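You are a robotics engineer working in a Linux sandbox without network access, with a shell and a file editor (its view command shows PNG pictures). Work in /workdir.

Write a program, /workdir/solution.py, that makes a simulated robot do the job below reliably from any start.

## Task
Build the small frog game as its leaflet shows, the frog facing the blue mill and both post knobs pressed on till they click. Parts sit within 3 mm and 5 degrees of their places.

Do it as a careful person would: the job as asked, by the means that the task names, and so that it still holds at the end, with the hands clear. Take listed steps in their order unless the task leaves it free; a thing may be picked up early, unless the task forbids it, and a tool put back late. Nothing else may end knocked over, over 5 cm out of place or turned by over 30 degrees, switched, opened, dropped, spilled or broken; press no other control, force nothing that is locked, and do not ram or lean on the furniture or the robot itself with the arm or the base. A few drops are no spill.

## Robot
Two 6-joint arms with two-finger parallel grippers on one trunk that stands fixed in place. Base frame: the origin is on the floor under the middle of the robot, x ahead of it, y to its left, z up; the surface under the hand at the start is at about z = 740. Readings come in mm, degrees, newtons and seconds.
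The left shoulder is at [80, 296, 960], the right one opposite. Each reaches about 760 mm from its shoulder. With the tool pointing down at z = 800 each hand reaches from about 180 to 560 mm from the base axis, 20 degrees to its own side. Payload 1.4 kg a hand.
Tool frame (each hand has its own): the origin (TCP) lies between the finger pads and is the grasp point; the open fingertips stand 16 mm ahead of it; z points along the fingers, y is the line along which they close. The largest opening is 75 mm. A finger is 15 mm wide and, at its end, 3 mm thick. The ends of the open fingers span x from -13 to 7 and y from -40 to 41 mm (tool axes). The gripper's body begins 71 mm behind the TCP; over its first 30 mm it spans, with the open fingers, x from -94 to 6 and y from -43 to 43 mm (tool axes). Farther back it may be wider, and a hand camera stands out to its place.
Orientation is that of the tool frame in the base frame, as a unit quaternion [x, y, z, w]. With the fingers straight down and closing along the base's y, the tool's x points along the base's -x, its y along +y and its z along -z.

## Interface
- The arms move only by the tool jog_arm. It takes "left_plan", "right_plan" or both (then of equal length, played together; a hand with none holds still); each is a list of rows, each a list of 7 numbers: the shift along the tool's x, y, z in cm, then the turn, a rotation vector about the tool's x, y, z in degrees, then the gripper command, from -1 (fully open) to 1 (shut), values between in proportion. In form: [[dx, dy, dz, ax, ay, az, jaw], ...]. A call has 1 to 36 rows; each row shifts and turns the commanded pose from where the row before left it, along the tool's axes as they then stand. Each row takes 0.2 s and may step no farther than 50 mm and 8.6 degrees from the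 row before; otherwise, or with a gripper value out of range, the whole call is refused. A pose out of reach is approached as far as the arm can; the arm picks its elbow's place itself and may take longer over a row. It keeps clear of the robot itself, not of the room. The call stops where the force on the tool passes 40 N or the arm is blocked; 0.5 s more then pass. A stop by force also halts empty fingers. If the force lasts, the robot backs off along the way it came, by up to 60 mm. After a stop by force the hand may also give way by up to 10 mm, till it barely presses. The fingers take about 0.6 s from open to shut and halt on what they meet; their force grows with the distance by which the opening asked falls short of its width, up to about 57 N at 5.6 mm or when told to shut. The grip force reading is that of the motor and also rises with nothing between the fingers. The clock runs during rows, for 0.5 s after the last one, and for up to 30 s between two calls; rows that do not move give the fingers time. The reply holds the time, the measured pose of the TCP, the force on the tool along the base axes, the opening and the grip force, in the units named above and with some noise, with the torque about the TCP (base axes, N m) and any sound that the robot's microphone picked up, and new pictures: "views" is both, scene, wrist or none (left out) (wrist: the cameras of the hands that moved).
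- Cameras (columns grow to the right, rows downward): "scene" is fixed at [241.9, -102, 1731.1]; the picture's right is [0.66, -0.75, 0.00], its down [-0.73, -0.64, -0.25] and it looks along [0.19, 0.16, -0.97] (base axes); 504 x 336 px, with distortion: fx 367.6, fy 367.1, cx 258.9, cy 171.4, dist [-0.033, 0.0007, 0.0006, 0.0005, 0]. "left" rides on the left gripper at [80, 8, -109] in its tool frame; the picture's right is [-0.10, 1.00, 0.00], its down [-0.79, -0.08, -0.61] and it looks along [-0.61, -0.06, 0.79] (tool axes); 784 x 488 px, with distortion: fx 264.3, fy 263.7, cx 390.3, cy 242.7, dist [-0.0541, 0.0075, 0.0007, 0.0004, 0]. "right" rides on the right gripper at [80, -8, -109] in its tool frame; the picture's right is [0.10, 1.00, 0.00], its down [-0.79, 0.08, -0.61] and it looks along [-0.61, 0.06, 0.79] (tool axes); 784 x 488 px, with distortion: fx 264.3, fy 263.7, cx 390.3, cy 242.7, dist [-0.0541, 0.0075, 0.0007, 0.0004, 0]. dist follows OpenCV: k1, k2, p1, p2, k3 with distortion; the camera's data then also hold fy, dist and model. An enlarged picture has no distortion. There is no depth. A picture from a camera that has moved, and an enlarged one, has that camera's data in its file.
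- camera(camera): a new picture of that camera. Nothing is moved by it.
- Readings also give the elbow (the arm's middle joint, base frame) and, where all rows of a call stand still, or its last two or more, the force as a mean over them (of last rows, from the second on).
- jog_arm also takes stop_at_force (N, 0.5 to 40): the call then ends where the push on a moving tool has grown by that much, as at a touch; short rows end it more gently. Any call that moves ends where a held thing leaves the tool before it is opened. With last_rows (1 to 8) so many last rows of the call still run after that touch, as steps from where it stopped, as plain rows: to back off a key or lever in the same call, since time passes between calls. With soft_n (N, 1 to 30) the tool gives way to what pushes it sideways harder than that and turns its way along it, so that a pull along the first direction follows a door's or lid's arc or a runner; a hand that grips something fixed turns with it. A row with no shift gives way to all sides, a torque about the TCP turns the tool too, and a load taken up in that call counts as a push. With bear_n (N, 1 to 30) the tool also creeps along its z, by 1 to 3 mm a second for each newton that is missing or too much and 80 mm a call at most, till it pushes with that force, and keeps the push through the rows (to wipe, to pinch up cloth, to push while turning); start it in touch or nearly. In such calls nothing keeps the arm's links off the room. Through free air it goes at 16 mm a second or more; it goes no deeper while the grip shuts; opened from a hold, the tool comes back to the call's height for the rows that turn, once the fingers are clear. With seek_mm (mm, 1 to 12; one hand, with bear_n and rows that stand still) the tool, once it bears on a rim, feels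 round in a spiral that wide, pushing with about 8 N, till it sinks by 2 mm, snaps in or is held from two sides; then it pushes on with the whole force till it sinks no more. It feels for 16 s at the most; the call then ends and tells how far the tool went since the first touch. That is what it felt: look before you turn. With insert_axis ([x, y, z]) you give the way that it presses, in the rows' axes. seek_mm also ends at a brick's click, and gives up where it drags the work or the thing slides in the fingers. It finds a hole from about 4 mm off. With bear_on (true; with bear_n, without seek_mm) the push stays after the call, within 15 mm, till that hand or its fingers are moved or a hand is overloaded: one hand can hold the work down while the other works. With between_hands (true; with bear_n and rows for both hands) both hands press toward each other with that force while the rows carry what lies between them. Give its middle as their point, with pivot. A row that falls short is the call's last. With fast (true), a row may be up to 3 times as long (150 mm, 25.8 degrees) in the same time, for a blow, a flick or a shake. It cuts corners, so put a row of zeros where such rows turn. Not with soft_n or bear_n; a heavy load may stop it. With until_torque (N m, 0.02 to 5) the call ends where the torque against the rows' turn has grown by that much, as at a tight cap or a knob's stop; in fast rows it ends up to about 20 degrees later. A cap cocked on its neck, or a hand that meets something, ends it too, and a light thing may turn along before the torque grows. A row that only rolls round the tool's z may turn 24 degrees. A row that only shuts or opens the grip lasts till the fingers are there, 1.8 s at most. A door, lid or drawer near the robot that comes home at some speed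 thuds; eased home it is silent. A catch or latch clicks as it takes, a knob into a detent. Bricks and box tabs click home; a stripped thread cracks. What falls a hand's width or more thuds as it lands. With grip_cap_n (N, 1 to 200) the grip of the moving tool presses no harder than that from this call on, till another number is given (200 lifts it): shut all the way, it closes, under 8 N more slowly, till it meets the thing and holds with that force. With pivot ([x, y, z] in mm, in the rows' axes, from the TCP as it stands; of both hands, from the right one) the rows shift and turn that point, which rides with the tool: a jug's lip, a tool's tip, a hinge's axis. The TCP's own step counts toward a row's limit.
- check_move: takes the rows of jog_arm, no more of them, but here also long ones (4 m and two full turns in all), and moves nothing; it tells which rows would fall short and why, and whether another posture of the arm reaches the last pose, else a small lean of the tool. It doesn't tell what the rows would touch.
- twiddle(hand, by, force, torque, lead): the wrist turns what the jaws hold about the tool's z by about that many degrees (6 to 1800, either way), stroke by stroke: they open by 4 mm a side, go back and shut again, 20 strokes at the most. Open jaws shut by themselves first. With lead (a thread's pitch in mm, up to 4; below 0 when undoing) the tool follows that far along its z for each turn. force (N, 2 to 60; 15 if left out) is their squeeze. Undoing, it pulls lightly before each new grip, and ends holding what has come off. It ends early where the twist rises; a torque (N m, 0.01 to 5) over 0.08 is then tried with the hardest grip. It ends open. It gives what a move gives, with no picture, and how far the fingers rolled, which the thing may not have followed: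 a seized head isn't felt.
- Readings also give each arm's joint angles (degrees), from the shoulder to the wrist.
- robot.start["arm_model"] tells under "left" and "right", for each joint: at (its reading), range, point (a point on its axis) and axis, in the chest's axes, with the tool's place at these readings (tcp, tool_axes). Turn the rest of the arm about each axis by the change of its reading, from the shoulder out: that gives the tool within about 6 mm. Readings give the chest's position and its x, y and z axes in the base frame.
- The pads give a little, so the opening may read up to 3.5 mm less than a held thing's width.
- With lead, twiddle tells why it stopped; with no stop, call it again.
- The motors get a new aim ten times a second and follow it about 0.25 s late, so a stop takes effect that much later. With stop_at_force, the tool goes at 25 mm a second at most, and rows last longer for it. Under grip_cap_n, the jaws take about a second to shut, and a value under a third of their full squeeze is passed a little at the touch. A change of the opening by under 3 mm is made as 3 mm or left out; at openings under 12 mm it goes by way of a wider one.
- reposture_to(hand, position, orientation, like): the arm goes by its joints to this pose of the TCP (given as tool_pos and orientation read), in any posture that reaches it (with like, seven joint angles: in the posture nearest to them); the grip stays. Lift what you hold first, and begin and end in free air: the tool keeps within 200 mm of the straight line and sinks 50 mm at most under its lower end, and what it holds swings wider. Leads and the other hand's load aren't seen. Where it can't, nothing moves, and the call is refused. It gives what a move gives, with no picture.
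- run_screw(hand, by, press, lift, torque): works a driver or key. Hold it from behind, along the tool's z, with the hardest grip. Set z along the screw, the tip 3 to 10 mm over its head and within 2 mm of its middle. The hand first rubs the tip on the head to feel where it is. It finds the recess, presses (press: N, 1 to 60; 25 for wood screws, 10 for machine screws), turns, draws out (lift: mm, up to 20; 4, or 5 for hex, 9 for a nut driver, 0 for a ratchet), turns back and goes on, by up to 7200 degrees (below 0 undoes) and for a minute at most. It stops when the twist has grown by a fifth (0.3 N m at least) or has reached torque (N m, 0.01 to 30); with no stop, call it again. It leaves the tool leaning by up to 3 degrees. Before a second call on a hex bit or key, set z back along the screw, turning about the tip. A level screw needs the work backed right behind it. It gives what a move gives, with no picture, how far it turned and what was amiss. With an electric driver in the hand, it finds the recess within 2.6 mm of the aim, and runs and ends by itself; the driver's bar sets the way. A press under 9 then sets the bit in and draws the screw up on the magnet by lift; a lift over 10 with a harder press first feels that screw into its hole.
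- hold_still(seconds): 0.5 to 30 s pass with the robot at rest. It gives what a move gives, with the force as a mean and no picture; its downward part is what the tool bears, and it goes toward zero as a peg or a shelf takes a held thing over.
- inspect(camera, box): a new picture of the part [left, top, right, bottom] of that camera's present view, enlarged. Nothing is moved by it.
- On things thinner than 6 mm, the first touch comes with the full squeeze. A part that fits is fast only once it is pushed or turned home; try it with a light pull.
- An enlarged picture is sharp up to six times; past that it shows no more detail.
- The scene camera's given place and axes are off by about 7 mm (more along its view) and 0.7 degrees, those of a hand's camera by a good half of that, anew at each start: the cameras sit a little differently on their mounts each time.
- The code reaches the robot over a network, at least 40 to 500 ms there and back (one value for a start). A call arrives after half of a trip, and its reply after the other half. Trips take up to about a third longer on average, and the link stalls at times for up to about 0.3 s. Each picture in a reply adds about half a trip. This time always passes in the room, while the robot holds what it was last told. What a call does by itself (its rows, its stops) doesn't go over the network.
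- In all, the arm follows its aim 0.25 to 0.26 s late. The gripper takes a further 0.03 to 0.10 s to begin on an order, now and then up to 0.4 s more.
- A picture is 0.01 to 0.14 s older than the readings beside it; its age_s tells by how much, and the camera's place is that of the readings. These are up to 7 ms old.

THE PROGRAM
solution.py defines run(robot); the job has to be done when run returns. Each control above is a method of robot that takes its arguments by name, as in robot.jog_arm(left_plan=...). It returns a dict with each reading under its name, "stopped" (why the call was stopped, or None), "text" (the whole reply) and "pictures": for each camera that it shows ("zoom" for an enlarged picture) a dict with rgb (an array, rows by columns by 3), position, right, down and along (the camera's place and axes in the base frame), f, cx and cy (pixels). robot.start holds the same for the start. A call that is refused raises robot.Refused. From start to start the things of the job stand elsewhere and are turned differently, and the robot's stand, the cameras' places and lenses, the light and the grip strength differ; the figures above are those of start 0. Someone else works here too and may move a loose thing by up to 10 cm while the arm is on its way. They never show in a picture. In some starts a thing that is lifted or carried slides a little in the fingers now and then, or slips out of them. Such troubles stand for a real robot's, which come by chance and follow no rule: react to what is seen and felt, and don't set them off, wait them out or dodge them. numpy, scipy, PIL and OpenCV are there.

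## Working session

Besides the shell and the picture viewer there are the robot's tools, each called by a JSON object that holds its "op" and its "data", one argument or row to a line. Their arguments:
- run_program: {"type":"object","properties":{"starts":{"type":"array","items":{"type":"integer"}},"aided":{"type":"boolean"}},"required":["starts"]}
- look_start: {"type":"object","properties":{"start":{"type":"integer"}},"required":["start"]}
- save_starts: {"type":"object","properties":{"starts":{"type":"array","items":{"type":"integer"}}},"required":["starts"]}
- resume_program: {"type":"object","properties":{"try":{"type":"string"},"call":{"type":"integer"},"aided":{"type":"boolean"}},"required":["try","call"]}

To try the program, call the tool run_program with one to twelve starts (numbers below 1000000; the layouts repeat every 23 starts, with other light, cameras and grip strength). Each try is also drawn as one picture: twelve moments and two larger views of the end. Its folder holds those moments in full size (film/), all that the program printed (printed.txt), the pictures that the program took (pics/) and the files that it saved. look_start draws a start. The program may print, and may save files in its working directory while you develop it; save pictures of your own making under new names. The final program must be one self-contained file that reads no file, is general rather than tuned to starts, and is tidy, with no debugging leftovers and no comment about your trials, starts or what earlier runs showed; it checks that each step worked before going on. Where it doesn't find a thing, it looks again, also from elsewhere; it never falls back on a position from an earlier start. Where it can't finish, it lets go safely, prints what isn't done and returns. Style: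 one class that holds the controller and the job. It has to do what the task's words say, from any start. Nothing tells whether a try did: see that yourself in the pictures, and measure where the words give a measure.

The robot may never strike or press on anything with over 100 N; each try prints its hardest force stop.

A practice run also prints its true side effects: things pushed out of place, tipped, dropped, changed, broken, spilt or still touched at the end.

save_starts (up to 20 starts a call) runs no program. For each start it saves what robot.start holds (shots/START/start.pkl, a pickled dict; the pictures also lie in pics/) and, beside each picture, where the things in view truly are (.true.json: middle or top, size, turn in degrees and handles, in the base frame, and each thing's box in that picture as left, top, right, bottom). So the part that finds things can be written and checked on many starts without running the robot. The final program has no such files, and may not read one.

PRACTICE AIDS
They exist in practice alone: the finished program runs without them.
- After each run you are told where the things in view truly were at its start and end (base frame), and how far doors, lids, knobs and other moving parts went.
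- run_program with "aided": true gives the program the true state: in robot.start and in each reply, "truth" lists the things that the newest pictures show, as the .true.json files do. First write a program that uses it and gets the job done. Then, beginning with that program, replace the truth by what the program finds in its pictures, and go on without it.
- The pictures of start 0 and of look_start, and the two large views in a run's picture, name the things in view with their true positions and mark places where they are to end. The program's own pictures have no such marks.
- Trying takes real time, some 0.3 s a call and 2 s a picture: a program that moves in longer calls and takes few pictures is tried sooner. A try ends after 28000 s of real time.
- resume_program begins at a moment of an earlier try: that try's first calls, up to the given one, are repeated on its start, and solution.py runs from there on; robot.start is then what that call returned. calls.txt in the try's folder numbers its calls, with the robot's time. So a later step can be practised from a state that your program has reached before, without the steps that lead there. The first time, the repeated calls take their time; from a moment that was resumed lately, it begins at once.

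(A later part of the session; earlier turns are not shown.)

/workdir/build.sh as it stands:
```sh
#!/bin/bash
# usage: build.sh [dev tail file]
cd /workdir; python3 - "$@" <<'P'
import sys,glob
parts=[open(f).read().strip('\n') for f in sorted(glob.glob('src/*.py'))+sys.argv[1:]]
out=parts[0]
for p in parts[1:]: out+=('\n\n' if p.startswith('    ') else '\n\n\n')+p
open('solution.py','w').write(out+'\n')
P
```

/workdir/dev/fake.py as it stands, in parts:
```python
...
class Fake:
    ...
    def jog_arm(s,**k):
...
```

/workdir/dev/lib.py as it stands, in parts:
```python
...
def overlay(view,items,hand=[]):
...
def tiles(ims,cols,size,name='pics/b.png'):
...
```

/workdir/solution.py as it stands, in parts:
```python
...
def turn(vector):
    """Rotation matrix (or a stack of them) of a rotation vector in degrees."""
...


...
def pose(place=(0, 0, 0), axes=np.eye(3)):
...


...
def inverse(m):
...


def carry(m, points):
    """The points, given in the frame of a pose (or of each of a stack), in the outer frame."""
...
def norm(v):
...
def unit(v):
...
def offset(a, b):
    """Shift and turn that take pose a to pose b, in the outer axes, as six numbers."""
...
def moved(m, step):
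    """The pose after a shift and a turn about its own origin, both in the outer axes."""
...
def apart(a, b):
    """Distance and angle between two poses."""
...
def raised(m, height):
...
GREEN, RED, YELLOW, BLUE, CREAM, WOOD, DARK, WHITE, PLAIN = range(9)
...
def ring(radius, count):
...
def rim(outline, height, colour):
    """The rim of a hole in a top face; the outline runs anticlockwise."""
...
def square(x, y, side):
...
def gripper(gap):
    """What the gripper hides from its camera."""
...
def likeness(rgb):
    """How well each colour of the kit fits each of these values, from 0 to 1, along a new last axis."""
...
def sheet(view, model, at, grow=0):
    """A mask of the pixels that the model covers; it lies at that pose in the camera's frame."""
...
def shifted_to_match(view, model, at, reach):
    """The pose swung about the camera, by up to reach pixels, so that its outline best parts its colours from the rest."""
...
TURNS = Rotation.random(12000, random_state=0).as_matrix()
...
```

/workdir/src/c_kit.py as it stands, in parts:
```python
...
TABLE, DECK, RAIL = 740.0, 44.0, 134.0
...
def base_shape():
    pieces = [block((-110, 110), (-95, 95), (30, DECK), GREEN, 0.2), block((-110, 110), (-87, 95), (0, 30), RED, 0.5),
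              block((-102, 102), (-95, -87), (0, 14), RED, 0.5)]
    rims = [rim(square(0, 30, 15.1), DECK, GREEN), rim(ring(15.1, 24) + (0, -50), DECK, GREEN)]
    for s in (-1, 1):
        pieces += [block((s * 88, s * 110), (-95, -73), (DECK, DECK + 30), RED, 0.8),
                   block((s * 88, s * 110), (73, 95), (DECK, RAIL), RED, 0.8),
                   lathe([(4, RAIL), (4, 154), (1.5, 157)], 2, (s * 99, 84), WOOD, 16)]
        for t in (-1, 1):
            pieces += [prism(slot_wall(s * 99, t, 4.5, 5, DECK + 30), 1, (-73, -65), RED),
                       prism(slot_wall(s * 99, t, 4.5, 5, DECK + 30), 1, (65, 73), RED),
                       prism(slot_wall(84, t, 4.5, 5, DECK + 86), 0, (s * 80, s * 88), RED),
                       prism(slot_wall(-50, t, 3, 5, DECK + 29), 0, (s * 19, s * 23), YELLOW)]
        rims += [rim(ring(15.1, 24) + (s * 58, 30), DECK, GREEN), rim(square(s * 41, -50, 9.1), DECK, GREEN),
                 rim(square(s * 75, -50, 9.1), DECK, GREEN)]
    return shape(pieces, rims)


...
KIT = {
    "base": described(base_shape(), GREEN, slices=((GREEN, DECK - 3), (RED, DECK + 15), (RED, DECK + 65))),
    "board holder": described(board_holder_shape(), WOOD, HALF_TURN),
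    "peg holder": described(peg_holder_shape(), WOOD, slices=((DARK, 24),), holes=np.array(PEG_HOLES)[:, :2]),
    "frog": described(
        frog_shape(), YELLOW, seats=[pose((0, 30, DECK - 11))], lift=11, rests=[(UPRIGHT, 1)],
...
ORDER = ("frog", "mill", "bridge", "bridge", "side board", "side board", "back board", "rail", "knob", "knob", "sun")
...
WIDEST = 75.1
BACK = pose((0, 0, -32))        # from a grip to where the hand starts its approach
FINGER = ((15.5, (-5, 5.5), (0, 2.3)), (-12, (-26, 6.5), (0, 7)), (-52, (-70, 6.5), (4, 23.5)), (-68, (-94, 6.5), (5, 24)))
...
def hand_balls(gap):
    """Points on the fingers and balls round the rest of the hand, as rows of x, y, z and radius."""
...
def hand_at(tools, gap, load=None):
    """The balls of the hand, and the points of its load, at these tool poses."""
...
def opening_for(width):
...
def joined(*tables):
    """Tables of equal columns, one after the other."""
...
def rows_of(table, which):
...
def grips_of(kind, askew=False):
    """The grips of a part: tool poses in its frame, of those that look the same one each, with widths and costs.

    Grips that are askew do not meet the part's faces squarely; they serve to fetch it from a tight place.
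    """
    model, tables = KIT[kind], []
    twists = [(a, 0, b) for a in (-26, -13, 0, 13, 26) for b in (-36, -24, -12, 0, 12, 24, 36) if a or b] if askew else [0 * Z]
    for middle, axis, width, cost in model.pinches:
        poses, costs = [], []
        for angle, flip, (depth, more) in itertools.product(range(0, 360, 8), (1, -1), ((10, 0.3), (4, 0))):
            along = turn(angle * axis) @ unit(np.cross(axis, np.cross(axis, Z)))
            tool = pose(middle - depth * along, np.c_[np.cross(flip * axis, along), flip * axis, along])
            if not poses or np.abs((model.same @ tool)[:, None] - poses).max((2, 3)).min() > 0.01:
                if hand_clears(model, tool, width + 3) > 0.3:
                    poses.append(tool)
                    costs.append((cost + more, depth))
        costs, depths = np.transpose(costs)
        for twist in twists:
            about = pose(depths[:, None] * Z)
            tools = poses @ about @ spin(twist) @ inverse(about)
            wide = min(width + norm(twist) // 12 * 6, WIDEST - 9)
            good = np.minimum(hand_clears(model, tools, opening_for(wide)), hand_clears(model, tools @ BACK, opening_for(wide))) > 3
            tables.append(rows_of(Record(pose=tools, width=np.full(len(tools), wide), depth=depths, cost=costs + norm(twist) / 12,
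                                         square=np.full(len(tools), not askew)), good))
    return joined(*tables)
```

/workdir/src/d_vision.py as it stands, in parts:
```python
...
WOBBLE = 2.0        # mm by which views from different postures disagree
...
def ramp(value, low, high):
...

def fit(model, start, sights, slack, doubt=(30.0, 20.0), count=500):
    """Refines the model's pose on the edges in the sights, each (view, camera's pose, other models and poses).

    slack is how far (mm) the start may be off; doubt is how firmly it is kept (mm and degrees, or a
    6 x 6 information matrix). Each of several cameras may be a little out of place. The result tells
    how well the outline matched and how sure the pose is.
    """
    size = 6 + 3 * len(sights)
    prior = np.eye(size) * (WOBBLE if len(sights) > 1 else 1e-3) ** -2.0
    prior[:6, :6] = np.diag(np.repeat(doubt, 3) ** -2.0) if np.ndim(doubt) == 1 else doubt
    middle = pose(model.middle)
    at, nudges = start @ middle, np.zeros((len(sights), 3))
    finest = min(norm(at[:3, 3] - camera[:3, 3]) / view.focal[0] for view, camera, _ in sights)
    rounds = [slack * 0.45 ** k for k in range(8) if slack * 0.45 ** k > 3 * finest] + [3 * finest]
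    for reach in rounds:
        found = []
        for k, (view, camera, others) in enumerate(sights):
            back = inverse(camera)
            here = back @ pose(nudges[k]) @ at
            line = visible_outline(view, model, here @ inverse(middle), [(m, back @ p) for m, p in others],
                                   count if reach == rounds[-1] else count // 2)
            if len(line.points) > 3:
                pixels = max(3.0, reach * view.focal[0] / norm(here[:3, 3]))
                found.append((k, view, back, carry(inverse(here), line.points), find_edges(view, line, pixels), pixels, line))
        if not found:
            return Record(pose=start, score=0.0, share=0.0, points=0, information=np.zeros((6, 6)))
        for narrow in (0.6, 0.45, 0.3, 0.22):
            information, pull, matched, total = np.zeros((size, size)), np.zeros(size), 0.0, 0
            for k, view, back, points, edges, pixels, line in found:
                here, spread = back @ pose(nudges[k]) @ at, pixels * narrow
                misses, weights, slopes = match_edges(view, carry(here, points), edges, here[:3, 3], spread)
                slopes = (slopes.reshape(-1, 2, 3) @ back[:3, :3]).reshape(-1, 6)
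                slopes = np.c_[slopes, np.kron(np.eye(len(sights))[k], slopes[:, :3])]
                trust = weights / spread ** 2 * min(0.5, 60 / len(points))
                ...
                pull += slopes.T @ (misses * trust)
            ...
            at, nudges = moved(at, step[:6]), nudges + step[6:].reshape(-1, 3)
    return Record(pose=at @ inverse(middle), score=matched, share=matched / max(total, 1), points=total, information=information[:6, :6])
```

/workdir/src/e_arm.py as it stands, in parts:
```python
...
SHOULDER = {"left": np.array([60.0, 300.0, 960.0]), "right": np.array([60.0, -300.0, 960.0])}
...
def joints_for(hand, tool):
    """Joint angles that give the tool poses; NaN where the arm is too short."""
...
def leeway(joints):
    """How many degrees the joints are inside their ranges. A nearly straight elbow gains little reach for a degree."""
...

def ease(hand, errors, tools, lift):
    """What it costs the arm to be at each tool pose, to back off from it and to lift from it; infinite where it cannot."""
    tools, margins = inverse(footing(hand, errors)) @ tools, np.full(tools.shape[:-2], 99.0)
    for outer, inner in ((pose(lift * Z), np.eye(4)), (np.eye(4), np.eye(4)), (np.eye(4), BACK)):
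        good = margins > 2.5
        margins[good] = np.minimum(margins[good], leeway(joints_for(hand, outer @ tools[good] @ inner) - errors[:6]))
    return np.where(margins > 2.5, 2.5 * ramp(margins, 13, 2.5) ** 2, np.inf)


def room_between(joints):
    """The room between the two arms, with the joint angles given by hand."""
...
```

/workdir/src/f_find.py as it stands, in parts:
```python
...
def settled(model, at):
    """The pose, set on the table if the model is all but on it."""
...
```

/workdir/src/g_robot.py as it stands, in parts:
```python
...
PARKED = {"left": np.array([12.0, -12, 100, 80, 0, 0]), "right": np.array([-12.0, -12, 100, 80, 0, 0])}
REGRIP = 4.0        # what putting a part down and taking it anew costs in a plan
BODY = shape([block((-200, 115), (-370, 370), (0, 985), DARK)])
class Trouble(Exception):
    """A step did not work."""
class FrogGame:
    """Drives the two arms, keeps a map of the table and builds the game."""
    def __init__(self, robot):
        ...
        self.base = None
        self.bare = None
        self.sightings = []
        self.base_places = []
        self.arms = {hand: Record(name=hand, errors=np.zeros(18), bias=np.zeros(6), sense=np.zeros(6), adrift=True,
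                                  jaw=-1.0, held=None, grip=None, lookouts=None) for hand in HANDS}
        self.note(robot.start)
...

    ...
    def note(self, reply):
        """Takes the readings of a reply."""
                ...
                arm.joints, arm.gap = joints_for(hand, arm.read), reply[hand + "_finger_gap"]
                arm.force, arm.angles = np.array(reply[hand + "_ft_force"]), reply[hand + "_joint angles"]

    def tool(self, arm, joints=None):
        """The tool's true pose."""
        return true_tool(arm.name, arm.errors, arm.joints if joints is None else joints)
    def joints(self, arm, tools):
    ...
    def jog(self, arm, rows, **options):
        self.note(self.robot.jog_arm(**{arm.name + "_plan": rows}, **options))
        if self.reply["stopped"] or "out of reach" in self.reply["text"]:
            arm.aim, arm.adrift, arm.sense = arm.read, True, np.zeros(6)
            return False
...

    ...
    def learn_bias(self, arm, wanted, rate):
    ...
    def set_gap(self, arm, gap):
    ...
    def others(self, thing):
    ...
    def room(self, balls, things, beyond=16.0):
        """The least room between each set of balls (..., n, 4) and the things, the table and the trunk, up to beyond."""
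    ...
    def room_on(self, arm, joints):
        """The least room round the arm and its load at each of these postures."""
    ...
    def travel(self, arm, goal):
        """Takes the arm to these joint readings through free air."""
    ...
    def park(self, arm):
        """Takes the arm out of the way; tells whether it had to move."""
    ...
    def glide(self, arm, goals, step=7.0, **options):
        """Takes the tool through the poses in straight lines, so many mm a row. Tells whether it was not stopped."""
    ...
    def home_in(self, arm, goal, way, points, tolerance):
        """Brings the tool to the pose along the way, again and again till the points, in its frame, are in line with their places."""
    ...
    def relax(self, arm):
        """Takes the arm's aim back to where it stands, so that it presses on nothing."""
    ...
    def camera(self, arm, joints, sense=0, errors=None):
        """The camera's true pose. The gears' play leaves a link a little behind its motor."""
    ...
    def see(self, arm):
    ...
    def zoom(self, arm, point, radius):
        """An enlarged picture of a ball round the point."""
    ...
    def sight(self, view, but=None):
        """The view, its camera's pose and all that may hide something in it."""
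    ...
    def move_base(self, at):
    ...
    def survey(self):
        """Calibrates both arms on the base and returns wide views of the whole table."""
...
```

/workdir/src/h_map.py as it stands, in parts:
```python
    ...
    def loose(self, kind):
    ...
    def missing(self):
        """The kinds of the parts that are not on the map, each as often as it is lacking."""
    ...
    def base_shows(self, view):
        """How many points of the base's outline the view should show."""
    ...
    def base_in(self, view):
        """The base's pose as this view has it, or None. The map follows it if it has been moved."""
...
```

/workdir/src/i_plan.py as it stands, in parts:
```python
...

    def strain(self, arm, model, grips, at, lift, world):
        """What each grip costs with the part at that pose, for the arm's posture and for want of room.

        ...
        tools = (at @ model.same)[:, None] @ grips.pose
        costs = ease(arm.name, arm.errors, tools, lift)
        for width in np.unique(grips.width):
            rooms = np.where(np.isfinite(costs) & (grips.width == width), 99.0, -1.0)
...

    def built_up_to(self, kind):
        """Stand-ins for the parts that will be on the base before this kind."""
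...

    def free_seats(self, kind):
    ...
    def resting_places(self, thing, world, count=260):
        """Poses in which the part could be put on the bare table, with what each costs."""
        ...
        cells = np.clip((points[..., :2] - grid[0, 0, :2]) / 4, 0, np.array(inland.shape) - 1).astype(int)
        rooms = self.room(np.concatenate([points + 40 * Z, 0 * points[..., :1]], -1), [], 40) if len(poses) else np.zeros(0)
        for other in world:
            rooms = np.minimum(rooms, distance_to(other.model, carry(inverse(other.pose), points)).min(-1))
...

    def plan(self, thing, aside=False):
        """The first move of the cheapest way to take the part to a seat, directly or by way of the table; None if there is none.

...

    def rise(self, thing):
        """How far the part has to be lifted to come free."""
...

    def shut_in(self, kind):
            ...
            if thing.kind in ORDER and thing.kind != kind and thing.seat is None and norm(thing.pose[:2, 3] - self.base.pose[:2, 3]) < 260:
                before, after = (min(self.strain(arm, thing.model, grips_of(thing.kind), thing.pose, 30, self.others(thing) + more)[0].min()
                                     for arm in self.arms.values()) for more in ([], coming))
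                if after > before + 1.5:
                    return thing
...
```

```bash
cd /workdir && export OMP_NUM_THREADS=1 && python3 - <<'E'
p='/workdir/src/c_kit.py'; s=open(p).read()
s=s.replace("((10, 0.3), (4, 0))","((12.5, 0.9), (9, 0.3), (4, 0))").replace("BACK = pose((0, 0, -32))","BACK = pose((0, 0, -28))")
open(p,'w').write(s)

p='/workdir/src/d_vision.py'; s=open(p).read()
s=s.replace("def fit(model, start, sights, slack, doubt=(30.0, 20.0), count=500):","def fit(model, start, sights, slack, doubt=(30.0, 20.0), count=500, by_last=False):")
s=s.replace('''6 x 6 information matrix). Each of several cameras may be a little out of place. The result tells
    how well the outline matched and how sure the pose is.''','''6 x 6 information matrix). Each of several cameras may be a little out of place; by_last takes the
    last one's place for exact. The result tells how well the outline matched.''')
s=s.replace('''    prior = np.eye(size) * (WOBBLE if len(sights) > 1 else 1e-3) ** -2.0
''','''    exact = [(by_last or len(sights) == 1) and norm(camera[:3, 3] - sights[-1][1][:3, 3]) < 0.5 for _, camera, _ in sights]
    prior = np.diag(np.r_[np.ones(6), np.repeat(np.where(exact, 1e-3, WOBBLE), 3)] ** -2.0)
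''')
s=s.replace(", points=0, information=np.zeros((6, 6)))",", points=0)").replace(", points=total, information=information[:6, :6])",", points=total)")
open(p,'w').write(s)

p='/workdir/src/e_arm.py'; s=open(p).read()
s=s.replace("def ease(hand, errors, tools, lift):","def ease(hand, errors, tools, lift, least=2.5):").replace("margins > 2.5","margins > least")
open(p,'w').write(s)

p='/workdir/src/g_robot.py'; s=open(p).read()
s=s.replace('''np.array(reply[hand + "_ft_force"]), reply[hand + "_joint angles"]
''','''np.array(reply[hand + "_ft_force"]), reply[hand + "_joint angles"]
                if arm.held:
                    arm.held.pose = self.tool(arm) @ arm.grip
''')
s=s.replace("jaw=-1.0, held=None, grip=None,","jaw=-1.0, held=None, grip=None, width=0.0,")
s=s.replace('''        self.note(self.robot.jog_arm(**{arm.name + "_plan": rows}, **options))
''','''        self.note(self.robot.jog_arm(**{arm.name + "_plan": rows}, **options))
        self.clicked |= "click" in self.reply["text"]
''').replace("        self.bare = None\n","        self.bare = None\n        self.clicked = False\n")
open(p,'w').write(s)

p='/workdir/src/i_plan.py'; s=open(p).read()
s=s.replace('''        costs = ease(arm.name, arm.errors, tools, lift)
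''','''        least = np.where(grips.depth > 0, 1.0, 0.0)
        costs = ease(arm.name, arm.errors, tools, lift, 2.5 * least.min())
''') if False else s
a=s.index('    def strain('); b=s.index('    def built_up_to')
s=s[:a]+'''    def strain(self, arm, model, grips, at, lift, world, care=1.0):
        """What each grip costs with the part at that pose, for the arm's posture and for want of room.

        Of the poses that look the same the best is taken; these are returned too. care scales the least margins.
        """
        tools = (at @ model.same)[:, None] @ grips.pose
        costs = ease(arm.name, arm.errors, tools, lift, 2.5 * care)
        for width in np.unique(grips.width):
            rooms, wide = np.where(np.isfinite(costs) & (grips.width == width), 99.0, -99.0), opening_for(width)
            for rise, back, gap in ((0, 0, wide), (0, 0, width), (0, 0.5, wide), (0, 1, wide), (min(lift / 2, 16), 0, width), (lift, 0, width)):
                good = rooms > 2 * care - 0.5
                if good.any():
                    balls = hand_at(raised(tools[good], rise) @ pose(back * BACK[:3, 3]), gap)
                    rooms[good] = np.minimum(rooms[good], self.room(balls, world, 7))
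            good = rooms > 2 * care - 0.5
            if good.any():
                between_arms = room_between({arm.name: joints_for(arm.name, tools[good]), arm.other.name: PARKED[arm.other.name]})
                rooms[good] = np.minimum(rooms[good], np.nan_to_num(between_arms, nan=99) - 10)
            costs += np.where(grips.width != width, 0, np.where(rooms > 2 * care - 0.5, 3 * ramp(rooms, 6.5, 1.5) ** 2, np.inf))
        return costs.min(0), at @ model.same[costs.argmin(0)]

    def takes(self, thing, world):
        """The grips worth trying on the part, what taking it with each costs each arm, and the part's poses that go with them."""
        def judged(grips):
            costs, poses = zip(*(self.strain(arm, thing.model, grips, thing.pose, self.rise(thing), world) for arm in self.arms.values()))
            return Record(**vars(grips), take=np.stack(costs, 1) + grips.cost[:, None], start=np.stack(poses, 1))

        grips = judged(grips_of(thing.kind))
        if grips.take.min() > 3 and thing.model.radius < 50:
            askew = judged(grips_of(thing.kind, True))
            askew.take += 1
            grips = joined(grips, rows_of(askew, np.unique(np.argsort(askew.take, 0)[:20])))
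        return grips

'''+s[b:]
a=s.index('    def plan('); b=s.index('    def rise(')
s=s[:a]+'''    def plan(self, thing, aside=False, coming=()):
        """The first move of the cheapest way to take the part to a seat, directly or by way of the table; None if there is none.

        With aside, the part is put on the table in any case, clear of what is coming. A part in a hand starts from there.
        """
        model, arms, seats = thing.model, list(self.arms.values()), self.free_seats(thing.kind)
        later = self.others(thing) + self.built_up_to(thing.kind) + list(coming)
        base = next((other.pose for other in coming if other.model is self.base.model), self.base.pose)
        holder = next((arm for arm in arms if arm.held is thing), None)
        if holder:
            grips = joined(grips_of(thing.kind), Record(pose=[inverse(holder.grip)], width=[holder.width], depth=[0], cost=[0], square=[True]))
            grips.take, grips.start = np.full((len(grips.cost), 2), np.inf), np.zeros((len(grips.cost), 2, 4, 4))
            grips.take[-1, arms.index(holder)] = 0
        else:
            grips = self.takes(thing, self.others(thing))
        take = grips.take.T

        def strains(at, lift, world):
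            found = [self.strain(arm, model, grips, at, lift, world) for arm in arms]
            if holder:
                costs, poses = found[arms.index(holder)]
                costs[-1:], poses[-1:] = self.strain(holder, model, rows_of(grips, [-1]), at, lift, world, 0.2)
            return [np.array(column) for column in zip(*found)]

        def move(a, g, cost, goal, seat):
            return Record(thing=thing, arm=arms[a], grip=rows_of(grips, g), start=grips.start[g, a], cost=cost, goal=goal, seat=seat)

        at_base = [other for other in later if other is not self.base or base is self.base.pose]
        seat_costs, seat_poses = map(np.array, zip(*(strains(base @ model.seats[k], model.lift + HOVER + 3, at_base) for k in seats)))
        put = np.where(grips.square, seat_costs.min(0), np.inf)
        a, g = np.unravel_index((take + put).argmin(), take.shape)
        k = seat_costs[:, a, g].argmin()
        best = None if aside or np.isinf((take + put)[a, g]) else move(a, g, (take + put)[a, g], inverse(base) @ seat_poses[k, a, g], seats[k])
        if best and best.cost < REGRIP or np.isinf(take.min()) or np.isinf(put.min()) and not (holder or aside):
            return best
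        places, place_costs = self.resting_places(thing, later)
        lowest = hand_balls(40)[ConvexHull(hand_balls(40)[:, :3]).vertices]
        holds = np.full((len(places),) + take.shape, np.inf)
        for same in model.same[::len(model.same) // 9 + 1]:
            tools = (places @ same)[:, None] @ grips.pose
            high = (tools[..., 2, :3] @ lowest[:, :3].T - lowest[:, 3]).min(-1) + tools[..., 2, 3] > TABLE
            for a, arm in enumerate(arms):
                holds[:, a][high] = np.minimum(holds[:, a][high], ease(arm.name, arm.errors, tools[high], 30) + 0.3)
        checked, again = {}, np.where(grips.square & (grips.depth > 0), grips.cost, np.inf)
        for _ in range(min(40, len(places))):
            stops = holds + (REGRIP + place_costs)[:, None, None] / 2
            left = (stops + again + put).min((1, 2))
            for _ in range(2):
                left = (stops + again + np.minimum(put, (stops + left[:, None, None]).min(0))).min((1, 2))
            totals = take + stops + np.minimum(left, 50 if holder or aside else np.inf)[:, None, None]
            i, a, g = np.unravel_index(totals.argmin(), totals.shape)
            if totals[i, a, g] >= (best.cost if best else np.inf):
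                break
            if i in checked:
                return move(a, g, totals[i, a, g], checked[i][a, g], None)
            holds[i], checked[i] = strains(places[i], 30, later)
        return best

'''+s[b:]
a=s.index('                before, after = (min('); b=s.index('                if after > before')
s=s[:a]+'''                before, after = (self.takes(thing, self.others(thing) + more).take.min() for more in ([], coming))
'''+s[b:]
s=s.replace('''        rooms = self.room(np.concatenate([points + 40 * Z, 0 * points[..., :1]], -1), [], 40) if len(poses) else np.zeros(0)
''','''        rooms = np.full(len(poses), 40.0)
''')
open(p,'w').write(s)
p='/workdir/src/g_robot.py'; s=open(p).read()
s=s.replace("REGRIP = ","HOVER = 5.0         # mm over its first touch at which a part is lined up\nREGRIP = ",1)
open(p,'w').write(s)
p='/workdir/dev/t21.py'; s=open(p).read()
s=s.replace("@m.grip","@m.grip.pose").replace("m.width","m.grip.width")
open(p,'w').write(s)
E
cat > src/j_hands.py <<'E'
    # ------------------------------------------------------------ taking and putting

    def approach(self, arm, goal):
        """Goes to where the goal can be looked at from a safe distance, and follows the base if it has been moved.

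        Returns the view from there.
        """
        self.park(arm.other)
        inward = unit((SHOULDER[arm.name] - goal[:3, 3]) * (1, 1, 0))
        stands = self.joints(arm, np.array([pose(up * Z + back * inward) @ goal for up, back in (
            (70, 15), (70, 45), (45, 10), (45, 35), (70, 80), (25, 5), (25, 25), (10, 10))]))
        stands = stands[leeway(stands) > 2]
        stands = stands[self.room_on(arm, stands) > 9] if len(stands) else stands
        self.travel(arm, stands[0] if len(stands) else self.joints(arm, goal))
        view, before = self.see(arm), self.base.pose
        if self.base_shows(view) > 60:
            self.base_in(view)
        if max(np.array(apart(before, self.base.pose)) / (8, 4)) > 1:
            raise Trouble("the base has been moved")
        return view

    def close_views(self, arm, thing):
        """Views that show the part well from where the arm stands."""
        if thing.model.radius < 50:
            return [self.zoom(arm, carry(thing.pose, thing.model.middle), thing.model.radius + 12)]
        return [self.see(arm)]

    def confirm(self, thing, views, slack):
        """Refines the part's pose on the views. A part that is not there is taken off the map."""
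        sights = [self.sight(view, thing) for view in views]
        starts = [thing.pose] + ([shifted_to_match(views[-1], thing.model, thing.pose, slack * views[-1].focal[0] / 150)] if slack > 6 else [])
        result = max((fit(thing.model, start, sights, slack, (6, 4), 800, True) for start in starts), key=lambda result: result.score)
        print("confirm", thing.kind, round(result.share, 2), result.points, offset(thing.pose, result.pose))  # DEV
        if result.share < 0.22 and result.points > 30:
            self.things = self.others(thing)
            self.lost_at = thing.pose[:3, 3]
            raise Trouble("the %s is not where it was" % thing.kind)
        before, thing.pose = thing.pose, result.pose
        if max(np.array(apart(*(at @ pose(thing.model.middle) for at in (before, thing.pose)))) / (10, 10)) > 1:
            raise Trouble("the %s has been moved" % thing.kind)

    def pick(self, move):
        """Grips the part and lifts it free."""
        arm, thing, grip = move.arm, move.thing, move.grip
        thing.pose = move.start
        self.park(arm.other)
        self.set_gap(arm, opening_for(grip.width))
        views = [self.approach(arm, thing.pose @ grip.pose @ BACK)]
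        self.confirm(thing, views, 9)
        self.travel(arm, self.joints(arm, thing.pose @ grip.pose @ BACK))
        self.confirm(thing, views + self.close_views(arm, thing), 4)
        goal = thing.pose @ grip.pose
        self.home_in(arm, goal @ pose(-16 * Z), goal[:3, 2], [0 * Z], 2.0)
        for _ in range(3):
            if not self.glide(arm, [goal], 5):
                raise Trouble("the %s hand was stopped at the %s" % (arm.name, thing.kind))
            miss = apart(self.tool(arm), goal)[0]
            self.learn_bias(arm, self.joints(arm, goal), 0.6)
            if miss < 1.8:
                break
        at = inverse(self.tool(arm)) @ thing.pose
        self.set_gap(arm, 0)
        print("gripped", thing.kind, grip.width, arm.gap, round(miss, 1))  # DEV
        if arm.gap < 3 or grip.square and abs(arm.gap + 1 - grip.width) > 7:
            raise Trouble("the fingers did not close on the %s as they should" % thing.kind)
        rise = self.rise(thing)
        arm.held, arm.grip, arm.width, thing.seat = thing, at, max(arm.gap + 2, grip.width * grip.square), None
        if not self.glide(arm, [raised(self.tool(arm), rise)]):
            raise Trouble("the %s does not come free" % thing.kind)
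        self.check_grip(arm, [at, inverse(grip.pose)])

    def check_grip(self, arm, guesses, views=None):
        """Measures how the part lies in the hand, starting from these guesses."""
        thing, model, tool = arm.held, arm.held.model, self.tool(arm)
        if arm.gap < min(arm.width - 8, 3.5):
            self.things, self.lost_at, arm.held = self.others(thing), tool[:3, 3], None
            raise Trouble("the %s has slipped out of the fingers" % thing.kind)
        sights = [self.sight(view, thing) for view in views or self.close_views(arm, thing)]
        axes = block_diag(tool[:3, :3], tool[:3, :3])
        doubt = axes @ np.diag(np.array([2.5, 1.2, 2.5, 2.5, 4, 2.5]) ** -2) @ axes.T
        result = max((fit(model, tool @ guess, sights, 4, doubt, 900, True) for guess in guesses), key=lambda result: result.score)
        if result.share < 0.4:
            slid = [tool @ pose((x, 0, z), turn(a * Y)) @ guesses[0] for x, z, a in
                    ((0, 0, -28), (0, 0, -12), (0, 0, 12), (0, 0, 28), (-7, 0, 0), (7, 0, 0), (0, 7, 0))]
            rough = max((fit(model, start, sights, 8, (8, 15), 400, True) for start in slid), key=lambda result: result.score)
            rough = fit(model, rough.pose, sights, 2, doubt, 900, True)
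            result = rough if rough.score > 1.25 * result.score else result
        print("in hand", thing.kind, round(result.share, 2), result.points, offset(arm.grip, inverse(tool) @ result.pose))  # DEV
        arm.grip, thing.pose = inverse(tool) @ result.pose, result.pose

    def lower(self, arm, goal, height, step=3.0):
        """Aims the held part at so many mm over its goal; tells how high over it it has come."""
        self.glide(arm, [raised(goal, height) @ inverse(arm.grip)], step)
        return carry(arm.held.pose, arm.held.model.middle)[2] - carry(goal, arm.held.model.middle)[2]

    def let_go(self, arm):
        """Opens the fingers where the part stands and backs off from it."""
        self.relax(arm)
        thing, arm.held = arm.held, None
        self.set_gap(arm, opening_for(arm.width))
        self.glide(arm, [self.tool(arm) @ BACK])
        return thing

    def set_down(self, move):
        """Puts the held part on the table."""
        arm, goal = move.arm, move.goal
        self.approach(arm, raised(goal, 25) @ inverse(arm.grip))
        self.travel(arm, self.joints(arm, raised(goal, 25) @ inverse(arm.grip)))
        self.check_grip(arm, [arm.grip])
        self.home_in(arm, raised(goal, 8) @ inverse(arm.grip), -Z, carry(arm.grip, arm.held.model.corners), 2.0)
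        for height in (-4, -8, -12):
            if self.lower(arm, goal, height) > height + 4.5:
                break
        thing = self.let_go(arm)
        self.confirm(thing, self.close_views(arm, thing), 7)
        thing.pose = settled(thing.model, thing.pose)

    def sight_seat(self, arm, seat):
        """The base's pose as the camera has it from here, most exactly near the seat. Also measures the grip anew."""
        thing, wide = arm.held, self.see(arm)
        close = self.close_views(arm, thing) if thing.model.radius < 50 else []
        self.check_grip(arm, [arm.grip], close or [wide])
        at = self.base_in(wide)
        if at is None:
            raise Trouble("the base is not in sight")
        return fit(self.base.model, at, [self.sight(view, self.base) for view in [wide] + close], 2, (3, 1), 1500, True).pose

    def seat(self, move):
        """Lines the held part up over its seat and lowers it into it."""
        arm, thing, model = move.arm, move.thing, move.thing.model

        def hover():
            return raised(base @ move.goal, model.lift + HOVER) @ inverse(arm.grip)

        base = self.base.pose
        self.approach(arm, raised(hover(), 3))
        self.check_grip(arm, [arm.grip])
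        base = self.base.pose
        self.travel(arm, self.joints(arm, raised(hover(), 3)))
        feet = model.corners[carry(move.goal, model.corners)[:, 2] < carry(move.goal, model.corners)[:, 2].min() + 14]
        for attempt in range(4):
            for _ in range(3):
                base = self.sight_seat(arm, move.goal)
                misses = norm((carry(thing.pose, feet) - carry(base @ move.goal, feet))[:, :2]).max()
                print("hover", thing.kind, offset(base @ move.goal, thing.pose), round(misses, 2))  # DEV
                if misses > 0.7:
                    self.home_in(arm, hover(), -Z, carry(arm.grip, feet), 0.7)
                if misses < 3:
                    break
            goal = base @ move.goal
            height = self.lower(arm, goal, model.lift - 9, 2.0)
            print("entered", round(height, 1), offset(goal, thing.pose), arm.force)  # DEV
            if height < model.lift - 3:
                for aim in (-3, -8):
                    height = self.lower(arm, goal, aim, 4.0)
                    print("lowered", round(height, 1), offset(goal, thing.pose), arm.force)  # DEV
                    if height < 1.2:
                        break
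                if thing.kind == "knob":
                    height = self.press(arm, goal)
                if height < 2:
                    self.let_go(arm)
                    thing.pose, thing.seat = self.base.pose @ move.goal, move.seat
                    return self.check_seat(arm, thing)
            self.glide(arm, [raised(hover(), 3)])
        raise Trouble("the %s does not go into its place" % thing.kind)

    def press(self, arm, goal):
        """Presses the held knob on till it clicks; tells how high over its seat it then is."""
        self.clicked = False
        for aim in range(-8, -40, -5):
            height = self.lower(arm, goal, aim)
            print("press", aim, round(height, 1), offset(goal, arm.held.pose), arm.force, self.reply["text"][-150:])  # DEV
            if self.clicked or arm.adrift:
                break
        return 0.0 if self.clicked else height

    def check_seat(self, arm, thing):
        """Makes sure by sight that the part sits in its place."""
        wide = self.see(arm)
        views = [wide] + (self.close_views(arm, thing) if thing.model.radius < 50 else [])
        base = self.base_in(wide)
        base = self.base.pose if base is None else base
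        wanted = base @ inverse(self.base.pose) @ thing.pose
        result = fit(thing.model, wanted, [self.sight(view, thing) for view in views[-1:]], 4, (3, 4), 900, True)
        middle = pose(thing.model.middle)
        print("seated", thing.kind, round(result.share, 2), result.points, offset(wanted @ middle, result.pose @ middle))  # DEV

    def pull_base(self, shift):
        """Hooks the shut fingertips into a round hole of the deck and draws the base by the shift."""
        hole = max((carry(self.base.pose, (x, y, DECK)) for x, y in ROUND_HOLES), key=lambda point: point @ shift)
        tools = pose(hole - 8 * Z, TURNS[TURNS[:, 2, 2] < -0.85]) @ pose(-15.5 * Z)
        options = []
        for arm in self.arms.values():
            costs = sum(ease(arm.name, arm.errors, pose(k * shift) @ tools, 40) for k in (0, 1)) + 8 * tools[:, 2, 2]
            good = np.flatnonzero(np.isfinite(costs))
            if len(good):
                rooms = np.minimum(*(self.room(hand_at(pose(k * shift + 18 * Z) @ tools[good], 0), world)
                                     for k, world in ((0, self.things), (1, self.others(self.base)))))
                options += [(cost, arm.name, k) for cost, k, room in zip(costs[good], good, rooms) if room > 7]
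        if not options:
            raise Trouble("no hand can get hold of the base")
        _, hand, k = min(options)
        arm, hook = self.arms[hand], inverse(self.base.pose) @ tools[k]
        self.park(arm.other)
        self.set_gap(arm, 0)
        self.approach(arm, raised(self.base.pose @ hook, 30))
        self.travel(arm, self.joints(arm, raised(self.base.pose @ hook, 30)))
        start = self.base_in(self.see(arm))
        if start is None:
            raise Trouble("the base is not in sight")
        self.home_in(arm, start @ hook, -Z, [0 * Z], 4)
        origin, length, way = self.tool(arm)[:3, 3], norm(shift) + 7, unit(shift)
        aim = length
        for _ in range(3):
            self.glide(arm, [pose(aim * way) @ start @ hook], 5)
            short = length - (self.tool(arm)[:3, 3] - origin) @ way
            print("pull", aim, short, arm.force)  # DEV
            if short < 3 or arm.adrift:
                break
            aim += short
        self.glide(arm, [pose(-5 * way) @ self.tool(arm), pose(50 * Z - 5 * way) @ self.tool(arm)])
        self.move_base(pose(shift) @ self.base.pose)
        self.base_in(self.see(arm))
E
python3 - <<'E'
p='/workdir/src/c_kit.py'; s=open(p).read()
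s=s.replace("SLOTS = ","ROUND_HOLES = ((0, -50), (-58, 30), (58, 30))\nSLOTS = ",1)
s=s.replace("rims = [rim(square(0, 30, 15.1), DECK, GREEN), rim(ring(15.1, 24) + (0, -50), DECK, GREEN)]","rims = [rim(square(0, 30, 15.1), DECK, GREEN)] + [rim(ring(15.1, 24) + hole, DECK, GREEN) for hole in ROUND_HOLES]")
s=s.replace('''        rims += [rim(ring(15.1, 24) + (s * 58, 30), DECK, GREEN), rim(square(s * 41, -50, 9.1), DECK, GREEN),
                 rim(square(s * 75, -50, 9.1), DECK, GREEN)]''','''        rims += [rim(square(s * x, -50, 9.1), DECK, GREEN) for x in (41, 75)]''')
open(p,'w').write(s)
E
cat > dev/hooks.py <<'E'
import pickle, time, os, traceback
np.set_printoptions(precision=1,suppress=True,linewidth=200,legacy='1.25')
_mv=make_view
def make_view(p,b=np.ones(3)):
    v=_mv(p,b); v.raw=p['rgb']; return v
def pack(v): return {**{k:x for k,x in vars(v).items() if k not in('like','arm','hand','rgb','free')},'arm':v.arm.name,'balance':v.arm.balance,'mount':inverse(v.hand[0][1]),'gap':v.gap}
class Logged:
    def __init__(s,r): s.r=r; s.start=r.start; s.Refused=r.Refused; s.log=[]; s.g=None
    def __getattr__(s,name):
        def call(**k):
            out=getattr(s.r,name)(**k); s.log.append((name,k,{a:b for a,b in out.items() if a!='pictures'},s.g and {h:a.aim for h,a in s.g.arms.items()})); return out
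        return call
def describe(p): return '(%.0f %.0f %.0f y%.0f t%.0f)'%(*p[:3,3],np.degrees(np.arctan2(p[1,0],p[0,0])),np.degrees(np.arccos(np.clip(p[2,2],-1,1))))
class Dev(FrogGame):
    shots=[]
    def view_of(s,arm,picture):
        v=FrogGame.view_of(s,arm,picture); v.gap=arm.gap
        s.shots.append(dict(pack(v),call=len(s.robot.log),things=[(t.kind,t.pose) for t in s.things],held=arm.held and arm.held.kind)); return v
    def save(s):
        d={k:v for k,v in vars(s).items() if k not in('robot','reply','sightings','arms','things','base')}
        d['things']=[{k:v for k,v in vars(t).items() if k!='model'} for t in s.things]
        d['arms']={h:{k:v for k,v in vars(a).items() if k not in('other','view','held')} for h,a in s.arms.items()}
        pickle.dump(d,open('state_%03d.pkl'%len(s.robot.log),'wb'))
    def load(s,path,see=True):
        d=pickle.load(open(path,'rb'))
        for h,a in d.pop('arms').items(): vars(s.arms[h]).update(a)
        s.things=[Record(model=KIT[t['kind']],**t) for t in d.pop('things')]; s.base=[t for t in s.things if t.kind=='base'][0]; vars(s).update(d)
        if see:
            for a in s.arms.values(): s.see(a)
    def pick(s,m):
        s.save(); T=m.start@m.grip.pose
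        print('== call %d t=%.0f cpu=%.0f PICK %s %s w%.0f d%.0f sq%d c%.1f tilt %.0f from %s to %s'%(len(s.robot.log),s.reply['clock'],time.process_time(),m.thing.kind,m.arm.name,m.grip.width,m.grip.depth,m.grip.square,m.cost,np.degrees(np.arccos(-T[2,2])),describe(m.start),m.seat if m.seat is not None else describe(m.goal)))
        FrogGame.pick(s,m)
    def take_stock(s,views):
        FrogGame.take_stock(s,views); print('stock',' '.join(t.kind+describe(t.pose@pose(t.model.middle)) for t in s.things),'missing',s.missing()); s.save()
def dev_run(robot,job):
    L=Logged(robot); g=L.g=Dev(L)
    try: job(g)
    except Exception: traceback.print_exc(); print(traceback.format_exc()[-900:])
    finally:
        print('end call %d t=%.0f cpu=%.0f'%(len(L.log),g.reply.get('clock',0),time.process_time()))
        pickle.dump((robot.start,L.log),open('log.pkl','wb')); pickle.dump(g.shots,open('shots.pkl','wb'))
E
cat > dev/e5.py <<'E'
def job(g):
    g.take_stock(g.survey())
    for kind in ORDER:
        for _ in range(3):
            move=min((m for m in map(g.plan,g.loose(kind)) if m),key=lambda m:m.cost)
            g.pick(move); move=g.plan(move.thing)
            if move.seat is None: g.set_down(move)
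            else: g.seat(move); break
    for a in g.arms.values(): g.park(a)
def run(robot): dev_run(robot,job)
E
./build.sh dev/hooks.py dev/e5.py && python3 -c "import ast;ast.parse(open('solution.py').read())" && timeout 500 python3 dev/t21.py 5 12
```

```text
5 41s frogR w31 c0.0 t8/8 | millR w25 c0.8 t0/0 | bridR w11 c0.0 t0/0 | bridR w11 c0.0 t0/0 | sideL w8 c0.1 t55/55 | sideR w8 c2.6 t40/40 | backR w8 c0.0 t55/55 | railR w24 c2.4 t23/23 | knobR w23 c0.4 t23/23 | knobL w23 c0.5 t48/48 | sunR w10 c2.0 t15/15
12 31s frogR w51 c6.1 t49/40 >(276,-357,0) | frogL w31 c0.0 t55/55 | millR w25 c0.8 t0/0 | bridR w11 c0.0 t0/0 | bridR w11 c0.0 t39/39 | sideL w8 c0.1 t63/64 | sideR w8 c4.8 t48/48 | backR w8 c2.3 t55/55 | railR w24 c5.2 t48/48 | knobR w23 c0.4 t23/23 | knobL w23 c0.5 t48/48 | sunR w10 c0.5 t55/55
```

```bash
cd /workdir && python3 - <<'E'
p='/workdir/src/e_arm.py'; s=open(p).read()
s=s.replace("2.5 * ramp(margins, 13, 2.5) ** 2, np.inf)","2.5 * ramp(margins, 13, 2.5) ** 2 + 1.2 * (1 + tools[..., 2, 2]), np.inf)")
s=s.replace('''to back off from it and to lift from it; infinite where it cannot."""''','''to back off from it and to lift from it; infinite where it cannot.

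    Joints near their ends cost more, and so does a leaning tool.
    """''')
open(p,'w').write(s)
E
./build.sh dev/hooks.py dev/e5.py
```

```text
(no output)
```

{"op": "run_program", "data": {
  "starts": [5]
}}

```text
start 5: the program ran to its end; ended at 158 s after 66 calls; force stops 0; side effects: none; picture: runs/015_start5/film.png
truly, at the start (base frame, mm): small frog game base middle [467.0, -92.0, 818.0], turned -96.0 degrees; brass frog middle [451.0, -329.0, 764.0], turned -26.0 degrees; blue mill middle [542.0, -355.0, 753.0], turned 99.0 degrees; yellow bridge middle [294.0, -351.0, 760.0], turned 12.0 degrees; sloping side board middle [437.0, 98.0, 785.0], turned -1.0 degrees; yellow bridge middle [353.0, -337.0, 760.0], turned 123.0 degrees; sloping side board middle [437.0, 136.0, 785.0], turned -1.0 degrees; lettered back board middle [438.0, 174.0, 794.0], turned -1.0 degrees; top rail middle [298.0, -87.0, 746.0], turned -95.0 degrees; yellow sun middle [274.0, -268.0, 766.0], turned -114.0 degrees; post knob middle [569.0, 282.0, 753.0], turned -131.0 degrees; post knob middle [316.0, 94.0, 753.0], turned 101.0 degrees; brass follower middle [340.0, 500.0, 745.0], turned -90.0 degrees; piston wing nut middle [430.0, 470.0, 751.0], turned -90.0 degrees; peg holder middle [415.0, -260.0, 752.0], turned -90.0 degrees; piston spacer middle [340.0, 600.0, 752.0], turned -90.0 degrees
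truly, at the end (base frame, mm): small frog game base middle [467.0, -92.0, 818.0], turned -96.0 degrees; brass frog middle [451.0, -329.0, 764.0], turned -26.0 degrees; blue mill middle [542.0, -355.0, 753.0], turned 99.0 degrees; yellow bridge middle [294.0, -351.0, 760.0], turned 12.0 degrees; sloping side board middle [437.0, 98.0, 785.0], turned -1.0 degrees; yellow bridge middle [353.0, -337.0, 760.0], turned 123.0 degrees; sloping side board middle [437.0, 136.0, 785.0], turned -1.0 degrees; lettered back board middle [438.0, 174.0, 794.0], turned -1.0 degrees; top rail middle [298.0, -87.0, 746.0], turned -95.0 degrees; yellow sun middle [274.0, -268.0, 766.0], turned -114.0 degrees; post knob middle [569.0, 282.0, 753.0], turned -131.0 degrees; post knob middle [316.0, 94.0, 753.0], turned 101.0 degrees; peg holder middle [415.0, -260.0, 752.0], turned -90.0 degrees; board holder middle [437.0, 136.0, 754.0], turned -1.0 degrees; frog game leaflet middle [785.0, -51.0, 873.0], turned -76.0 degrees
spot sun 1.05 [ 256. -271.  768.]
spot knob 0.85 [302.  90. 749.]
spot mill 0.76 [ 524. -361.  750.]
spot knob 0.72 [559. 277. 750.]
spot bridge 0.57 [ 275. -355.  760.]
spot frog 0.34 [ 432. -334.  769.]
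spot bridge 0.19 [ 335. -341.  793.]
Traceback (most recent call last):
  File "solution.py", line 1873, in dev_run
    try: job(g)
         ~~~^^^
  File "solution.py", line 1881, in job
    g.take_stock(g.survey())
    ~~~~~~~~~~~~^^^^^^^^^^^^
  File "solution.py", line 1870, in take_stock
    FrogGame.take_stock(s,views); print('stock',' '.join(t.kind+describe(t.pose@pose(t.model.middle)) for t in s.things),'missing',s.missing()); s.save()
    ~~~~~~~~~~~~~~~~~~~^^^^^^^^^
  File "solution.py", line 1431, in take_stock
    self.find_parts(views)
    ~~~~~~~~~~~~~~~^^^^^^^
  File "solution.py", line 1406, in find_parts
    for arm, quality in self.tour(np.array([spot.point for spot in batch]), 2):
                        ~~~~~~~~~^^^^^^^^^^^^^^^^^^^^^^^^^^^^^^^^^^^^^^^^^^^^^
  File "solution.py", line 1320, in tour
    self.travel(arm, joints)
    ~~~~~~~~~~~^^^^^^^^^^^^^
  File "solution.py", line 1123, in travel
    raise Trouble("the %s arm was stopped on its way" % arm.name)
<run_path>.Trouble: the right arm was stopped on its way
le "solution.py", line 1881, in job
    g.take_stock(g.survey())
    ~~~~~~~~~~~~^^^^^^^^^^^^
  File "solution.py", line 1870, in take_stock
    FrogGame.take_stock(s,views); print('stock',' '.join(t.kind+describe(t.pose@pose(t.model.middle)) for t in s.things),'missing',s.missing()); s.save()
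    ~~~~~~~~~~~~~~~~~~~^^^^^^^^^
  File "solution.py", line 1431, in take_stock
    self.find_parts(views)
    ~~~~~~~~~~~~~~~^^^^^^^
  File "solution.py", line 1406, in find_parts
    for arm, quality in self.tour(np.array([spot.point for spot in batch]), 2):
                        ~~~~~~~~~^^^^^^^^^^^^^^^^^^^^^^^^^^^^^^^^^^^^^^^^^^^^^
  File "solution.py", line 1320, in tour
    self.travel(arm, joints)
    ~~~~~~~~~~~^^^^^^^^^^^^^
  File "solution.py", line 1123, in travel
    raise Trouble("the %s arm was stopped on its way" % arm.name)
<run_path>.Trouble: the right arm was stopped on its way

end call 66 t=158 cpu=41
```

```bash
cd /workdir && export OMP_NUM_THREADS=1 && sed -i 's/except Exception: traceback.print_exc(); print(traceback.format_exc()\[-900:\])/except Exception as e: print("EXC",repr(e),[(f.name,f.lineno) for f in traceback.extract_tb(e.__traceback__)][2:])/' dev/hooks.py && cat >> dev/lib.py <<'E'
def unpack(d):
    v=Record(**d); v.rgb=make_view(dict(rgb=d['raw'],right=X,down=Y,along=Z,f=1,cx=0,cy=0,position=0*Z),d['balance']).rgb; v.like=likeness(v.rgb)
    v.hand=[(gripper(round(d['gap'])),inverse(d['mount']))]; v.free=np.float32(1-sheet(v,*v.hand[0],3)); return v
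def shots(run): return pickle.load(open(glob.glob(f'runs/{run}*')[0]+'/shots.pkl','rb'))
def log(run): return pickle.load(open(glob.glob(f'runs/{run}*')[0]+'/log.pkl','rb'))
def drawn(d,things=None,label=True):
    v=unpack(d); im=overlay(v,[(KIT[k],inverse(v.camera)@p) for k,p in (d['things'] if things is None else things)],v.hand)
    if label: cv2.putText(im,str(d['call']),(8,40),0,1.3,(255,255,255),3)
    return im
E
python3 - <<'E'
exec(open('/workdir/dev/lib.py').read())
st,L=log('015'); n,k,o,_=L[-1]; print(n,o['stopped'],o['text'][:600]); print(joints_for('right',_['right']),o['right_joint angles'])
S=shots('015'); Zs=[d for d in S if d['dist'] is None][2:]; print(len(S),len(Zs))
tiles([drawn(d,S[-1]['things']) for d in Zs],5,(314,195))
E
wc -l solution.py src/*
```

```text
jog_arm None clock: 157.7
left_tool_pos: [433.5, -139.6, 991.6]
left_orientation: [0.956, 0.189, 0.053, 0.217]
left_ft_force: [2.2, 1.3, 1.7]
left_moment: [-0.31, 0.06, -0.1]
left_finger_gap: 74.8
left_finger_force: 0.0
left_joint angles: [52.2, 50.4, 0.0, 35.1, 69.3, 84.4, -104.2]
left_elbow: [196.9, 123.1, 1128.0]
right_tool_pos: [415.3, -249.3, 960.3]
right_orientation: [-0.159, 0.972, -0.031, 0.168]
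right_ft_force: [0.3, -5.0, -0.5]
right_moment: [0.28, 0.01, 0.08]
right_finger_gap: 74.8
right_finger_force: 0.0
right_joint angles: [11.0, 10.6, 0.0, 97.4, 52.7, 94.1, -8.3]
right_elbow: [126.9, -286.9, 1
[22.51  8.96 84.55 57.78 10.91 18.71] [11.0, 10.6, 0.0, 97.4, 52.7, 94.1, -8.3]
37 16
  1889 solution.py
    90 src/a_math.py
   167 src/b_shapes.py
   216 src/c_kit.py
   162 src/d_vision.py
    90 src/e_arm.py
   218 src/f_find.py
   400 src/g_robot.py
   118 src/h_map.py
   137 src/i_plan.py
   224 src/j_hands.py
  3711 total
```

```bash
cd /workdir && python3 - <<'E'
exec(open('/workdir/dev/lib.py').read())
st,L=log('015'); n,k,o,_=L[-1]; print(o['text'][600:]); print(len(k['right_plan']), np.array(k['right_plan']))
E
```

```text
219.0]
right hand out of reach, approached as far as the arm can: row 9 (row 9: the arm would meet the other arm; short by 6.0 mm and 2.0 degrees)
right joints allow a turn about the tool's z of: [130.0, 0.0]
chest position: [0.0, 0.1, 960.0]
chest axes: [[1.0, 0.0, 0.0], [0.0, 1.0, 0.0], [0.0, 0.0, 1.0]]
13 [[-0.49  0.23 -0.05  1.63  0.62  2.15 -1.  ]
 [-0.84  0.24  0.33  1.25  1.59  3.46 -1.  ]
 [-1.38  0.46  0.45  2.35  1.88  5.26 -1.  ]
 [-1.44  0.67  0.37  2.7   1.2   5.3  -1.  ]
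 [-1.46  0.89  0.3   2.86  0.48  5.33 -1.  ]
 [-1.43  1.11  0.23  2.86 -0.22  5.36 -1.  ]
 [-1.35  1.32  0.16  2.69 -0.87  5.38 -1.  ]
 [-1.24  1.51  0.09  2.41 -1.44  5.4  -1.  ]
 [-1.09  1.67  0.02  2.03 -1.91  5.41 -1.  ]
 [-0.92  1.8  -0.05  1.58 -2.26  5.43 -1.  ]
 [-0.73  1.9  -0.13  1.11 -2.5   5.44 -1.  ]
 [-0.42  1.46 -0.14  0.48 -1.98  4.05 -1.  ]
 [-0.11  0.5  -0.06  0.1  -0.68  1.37 -1.  ]]
```

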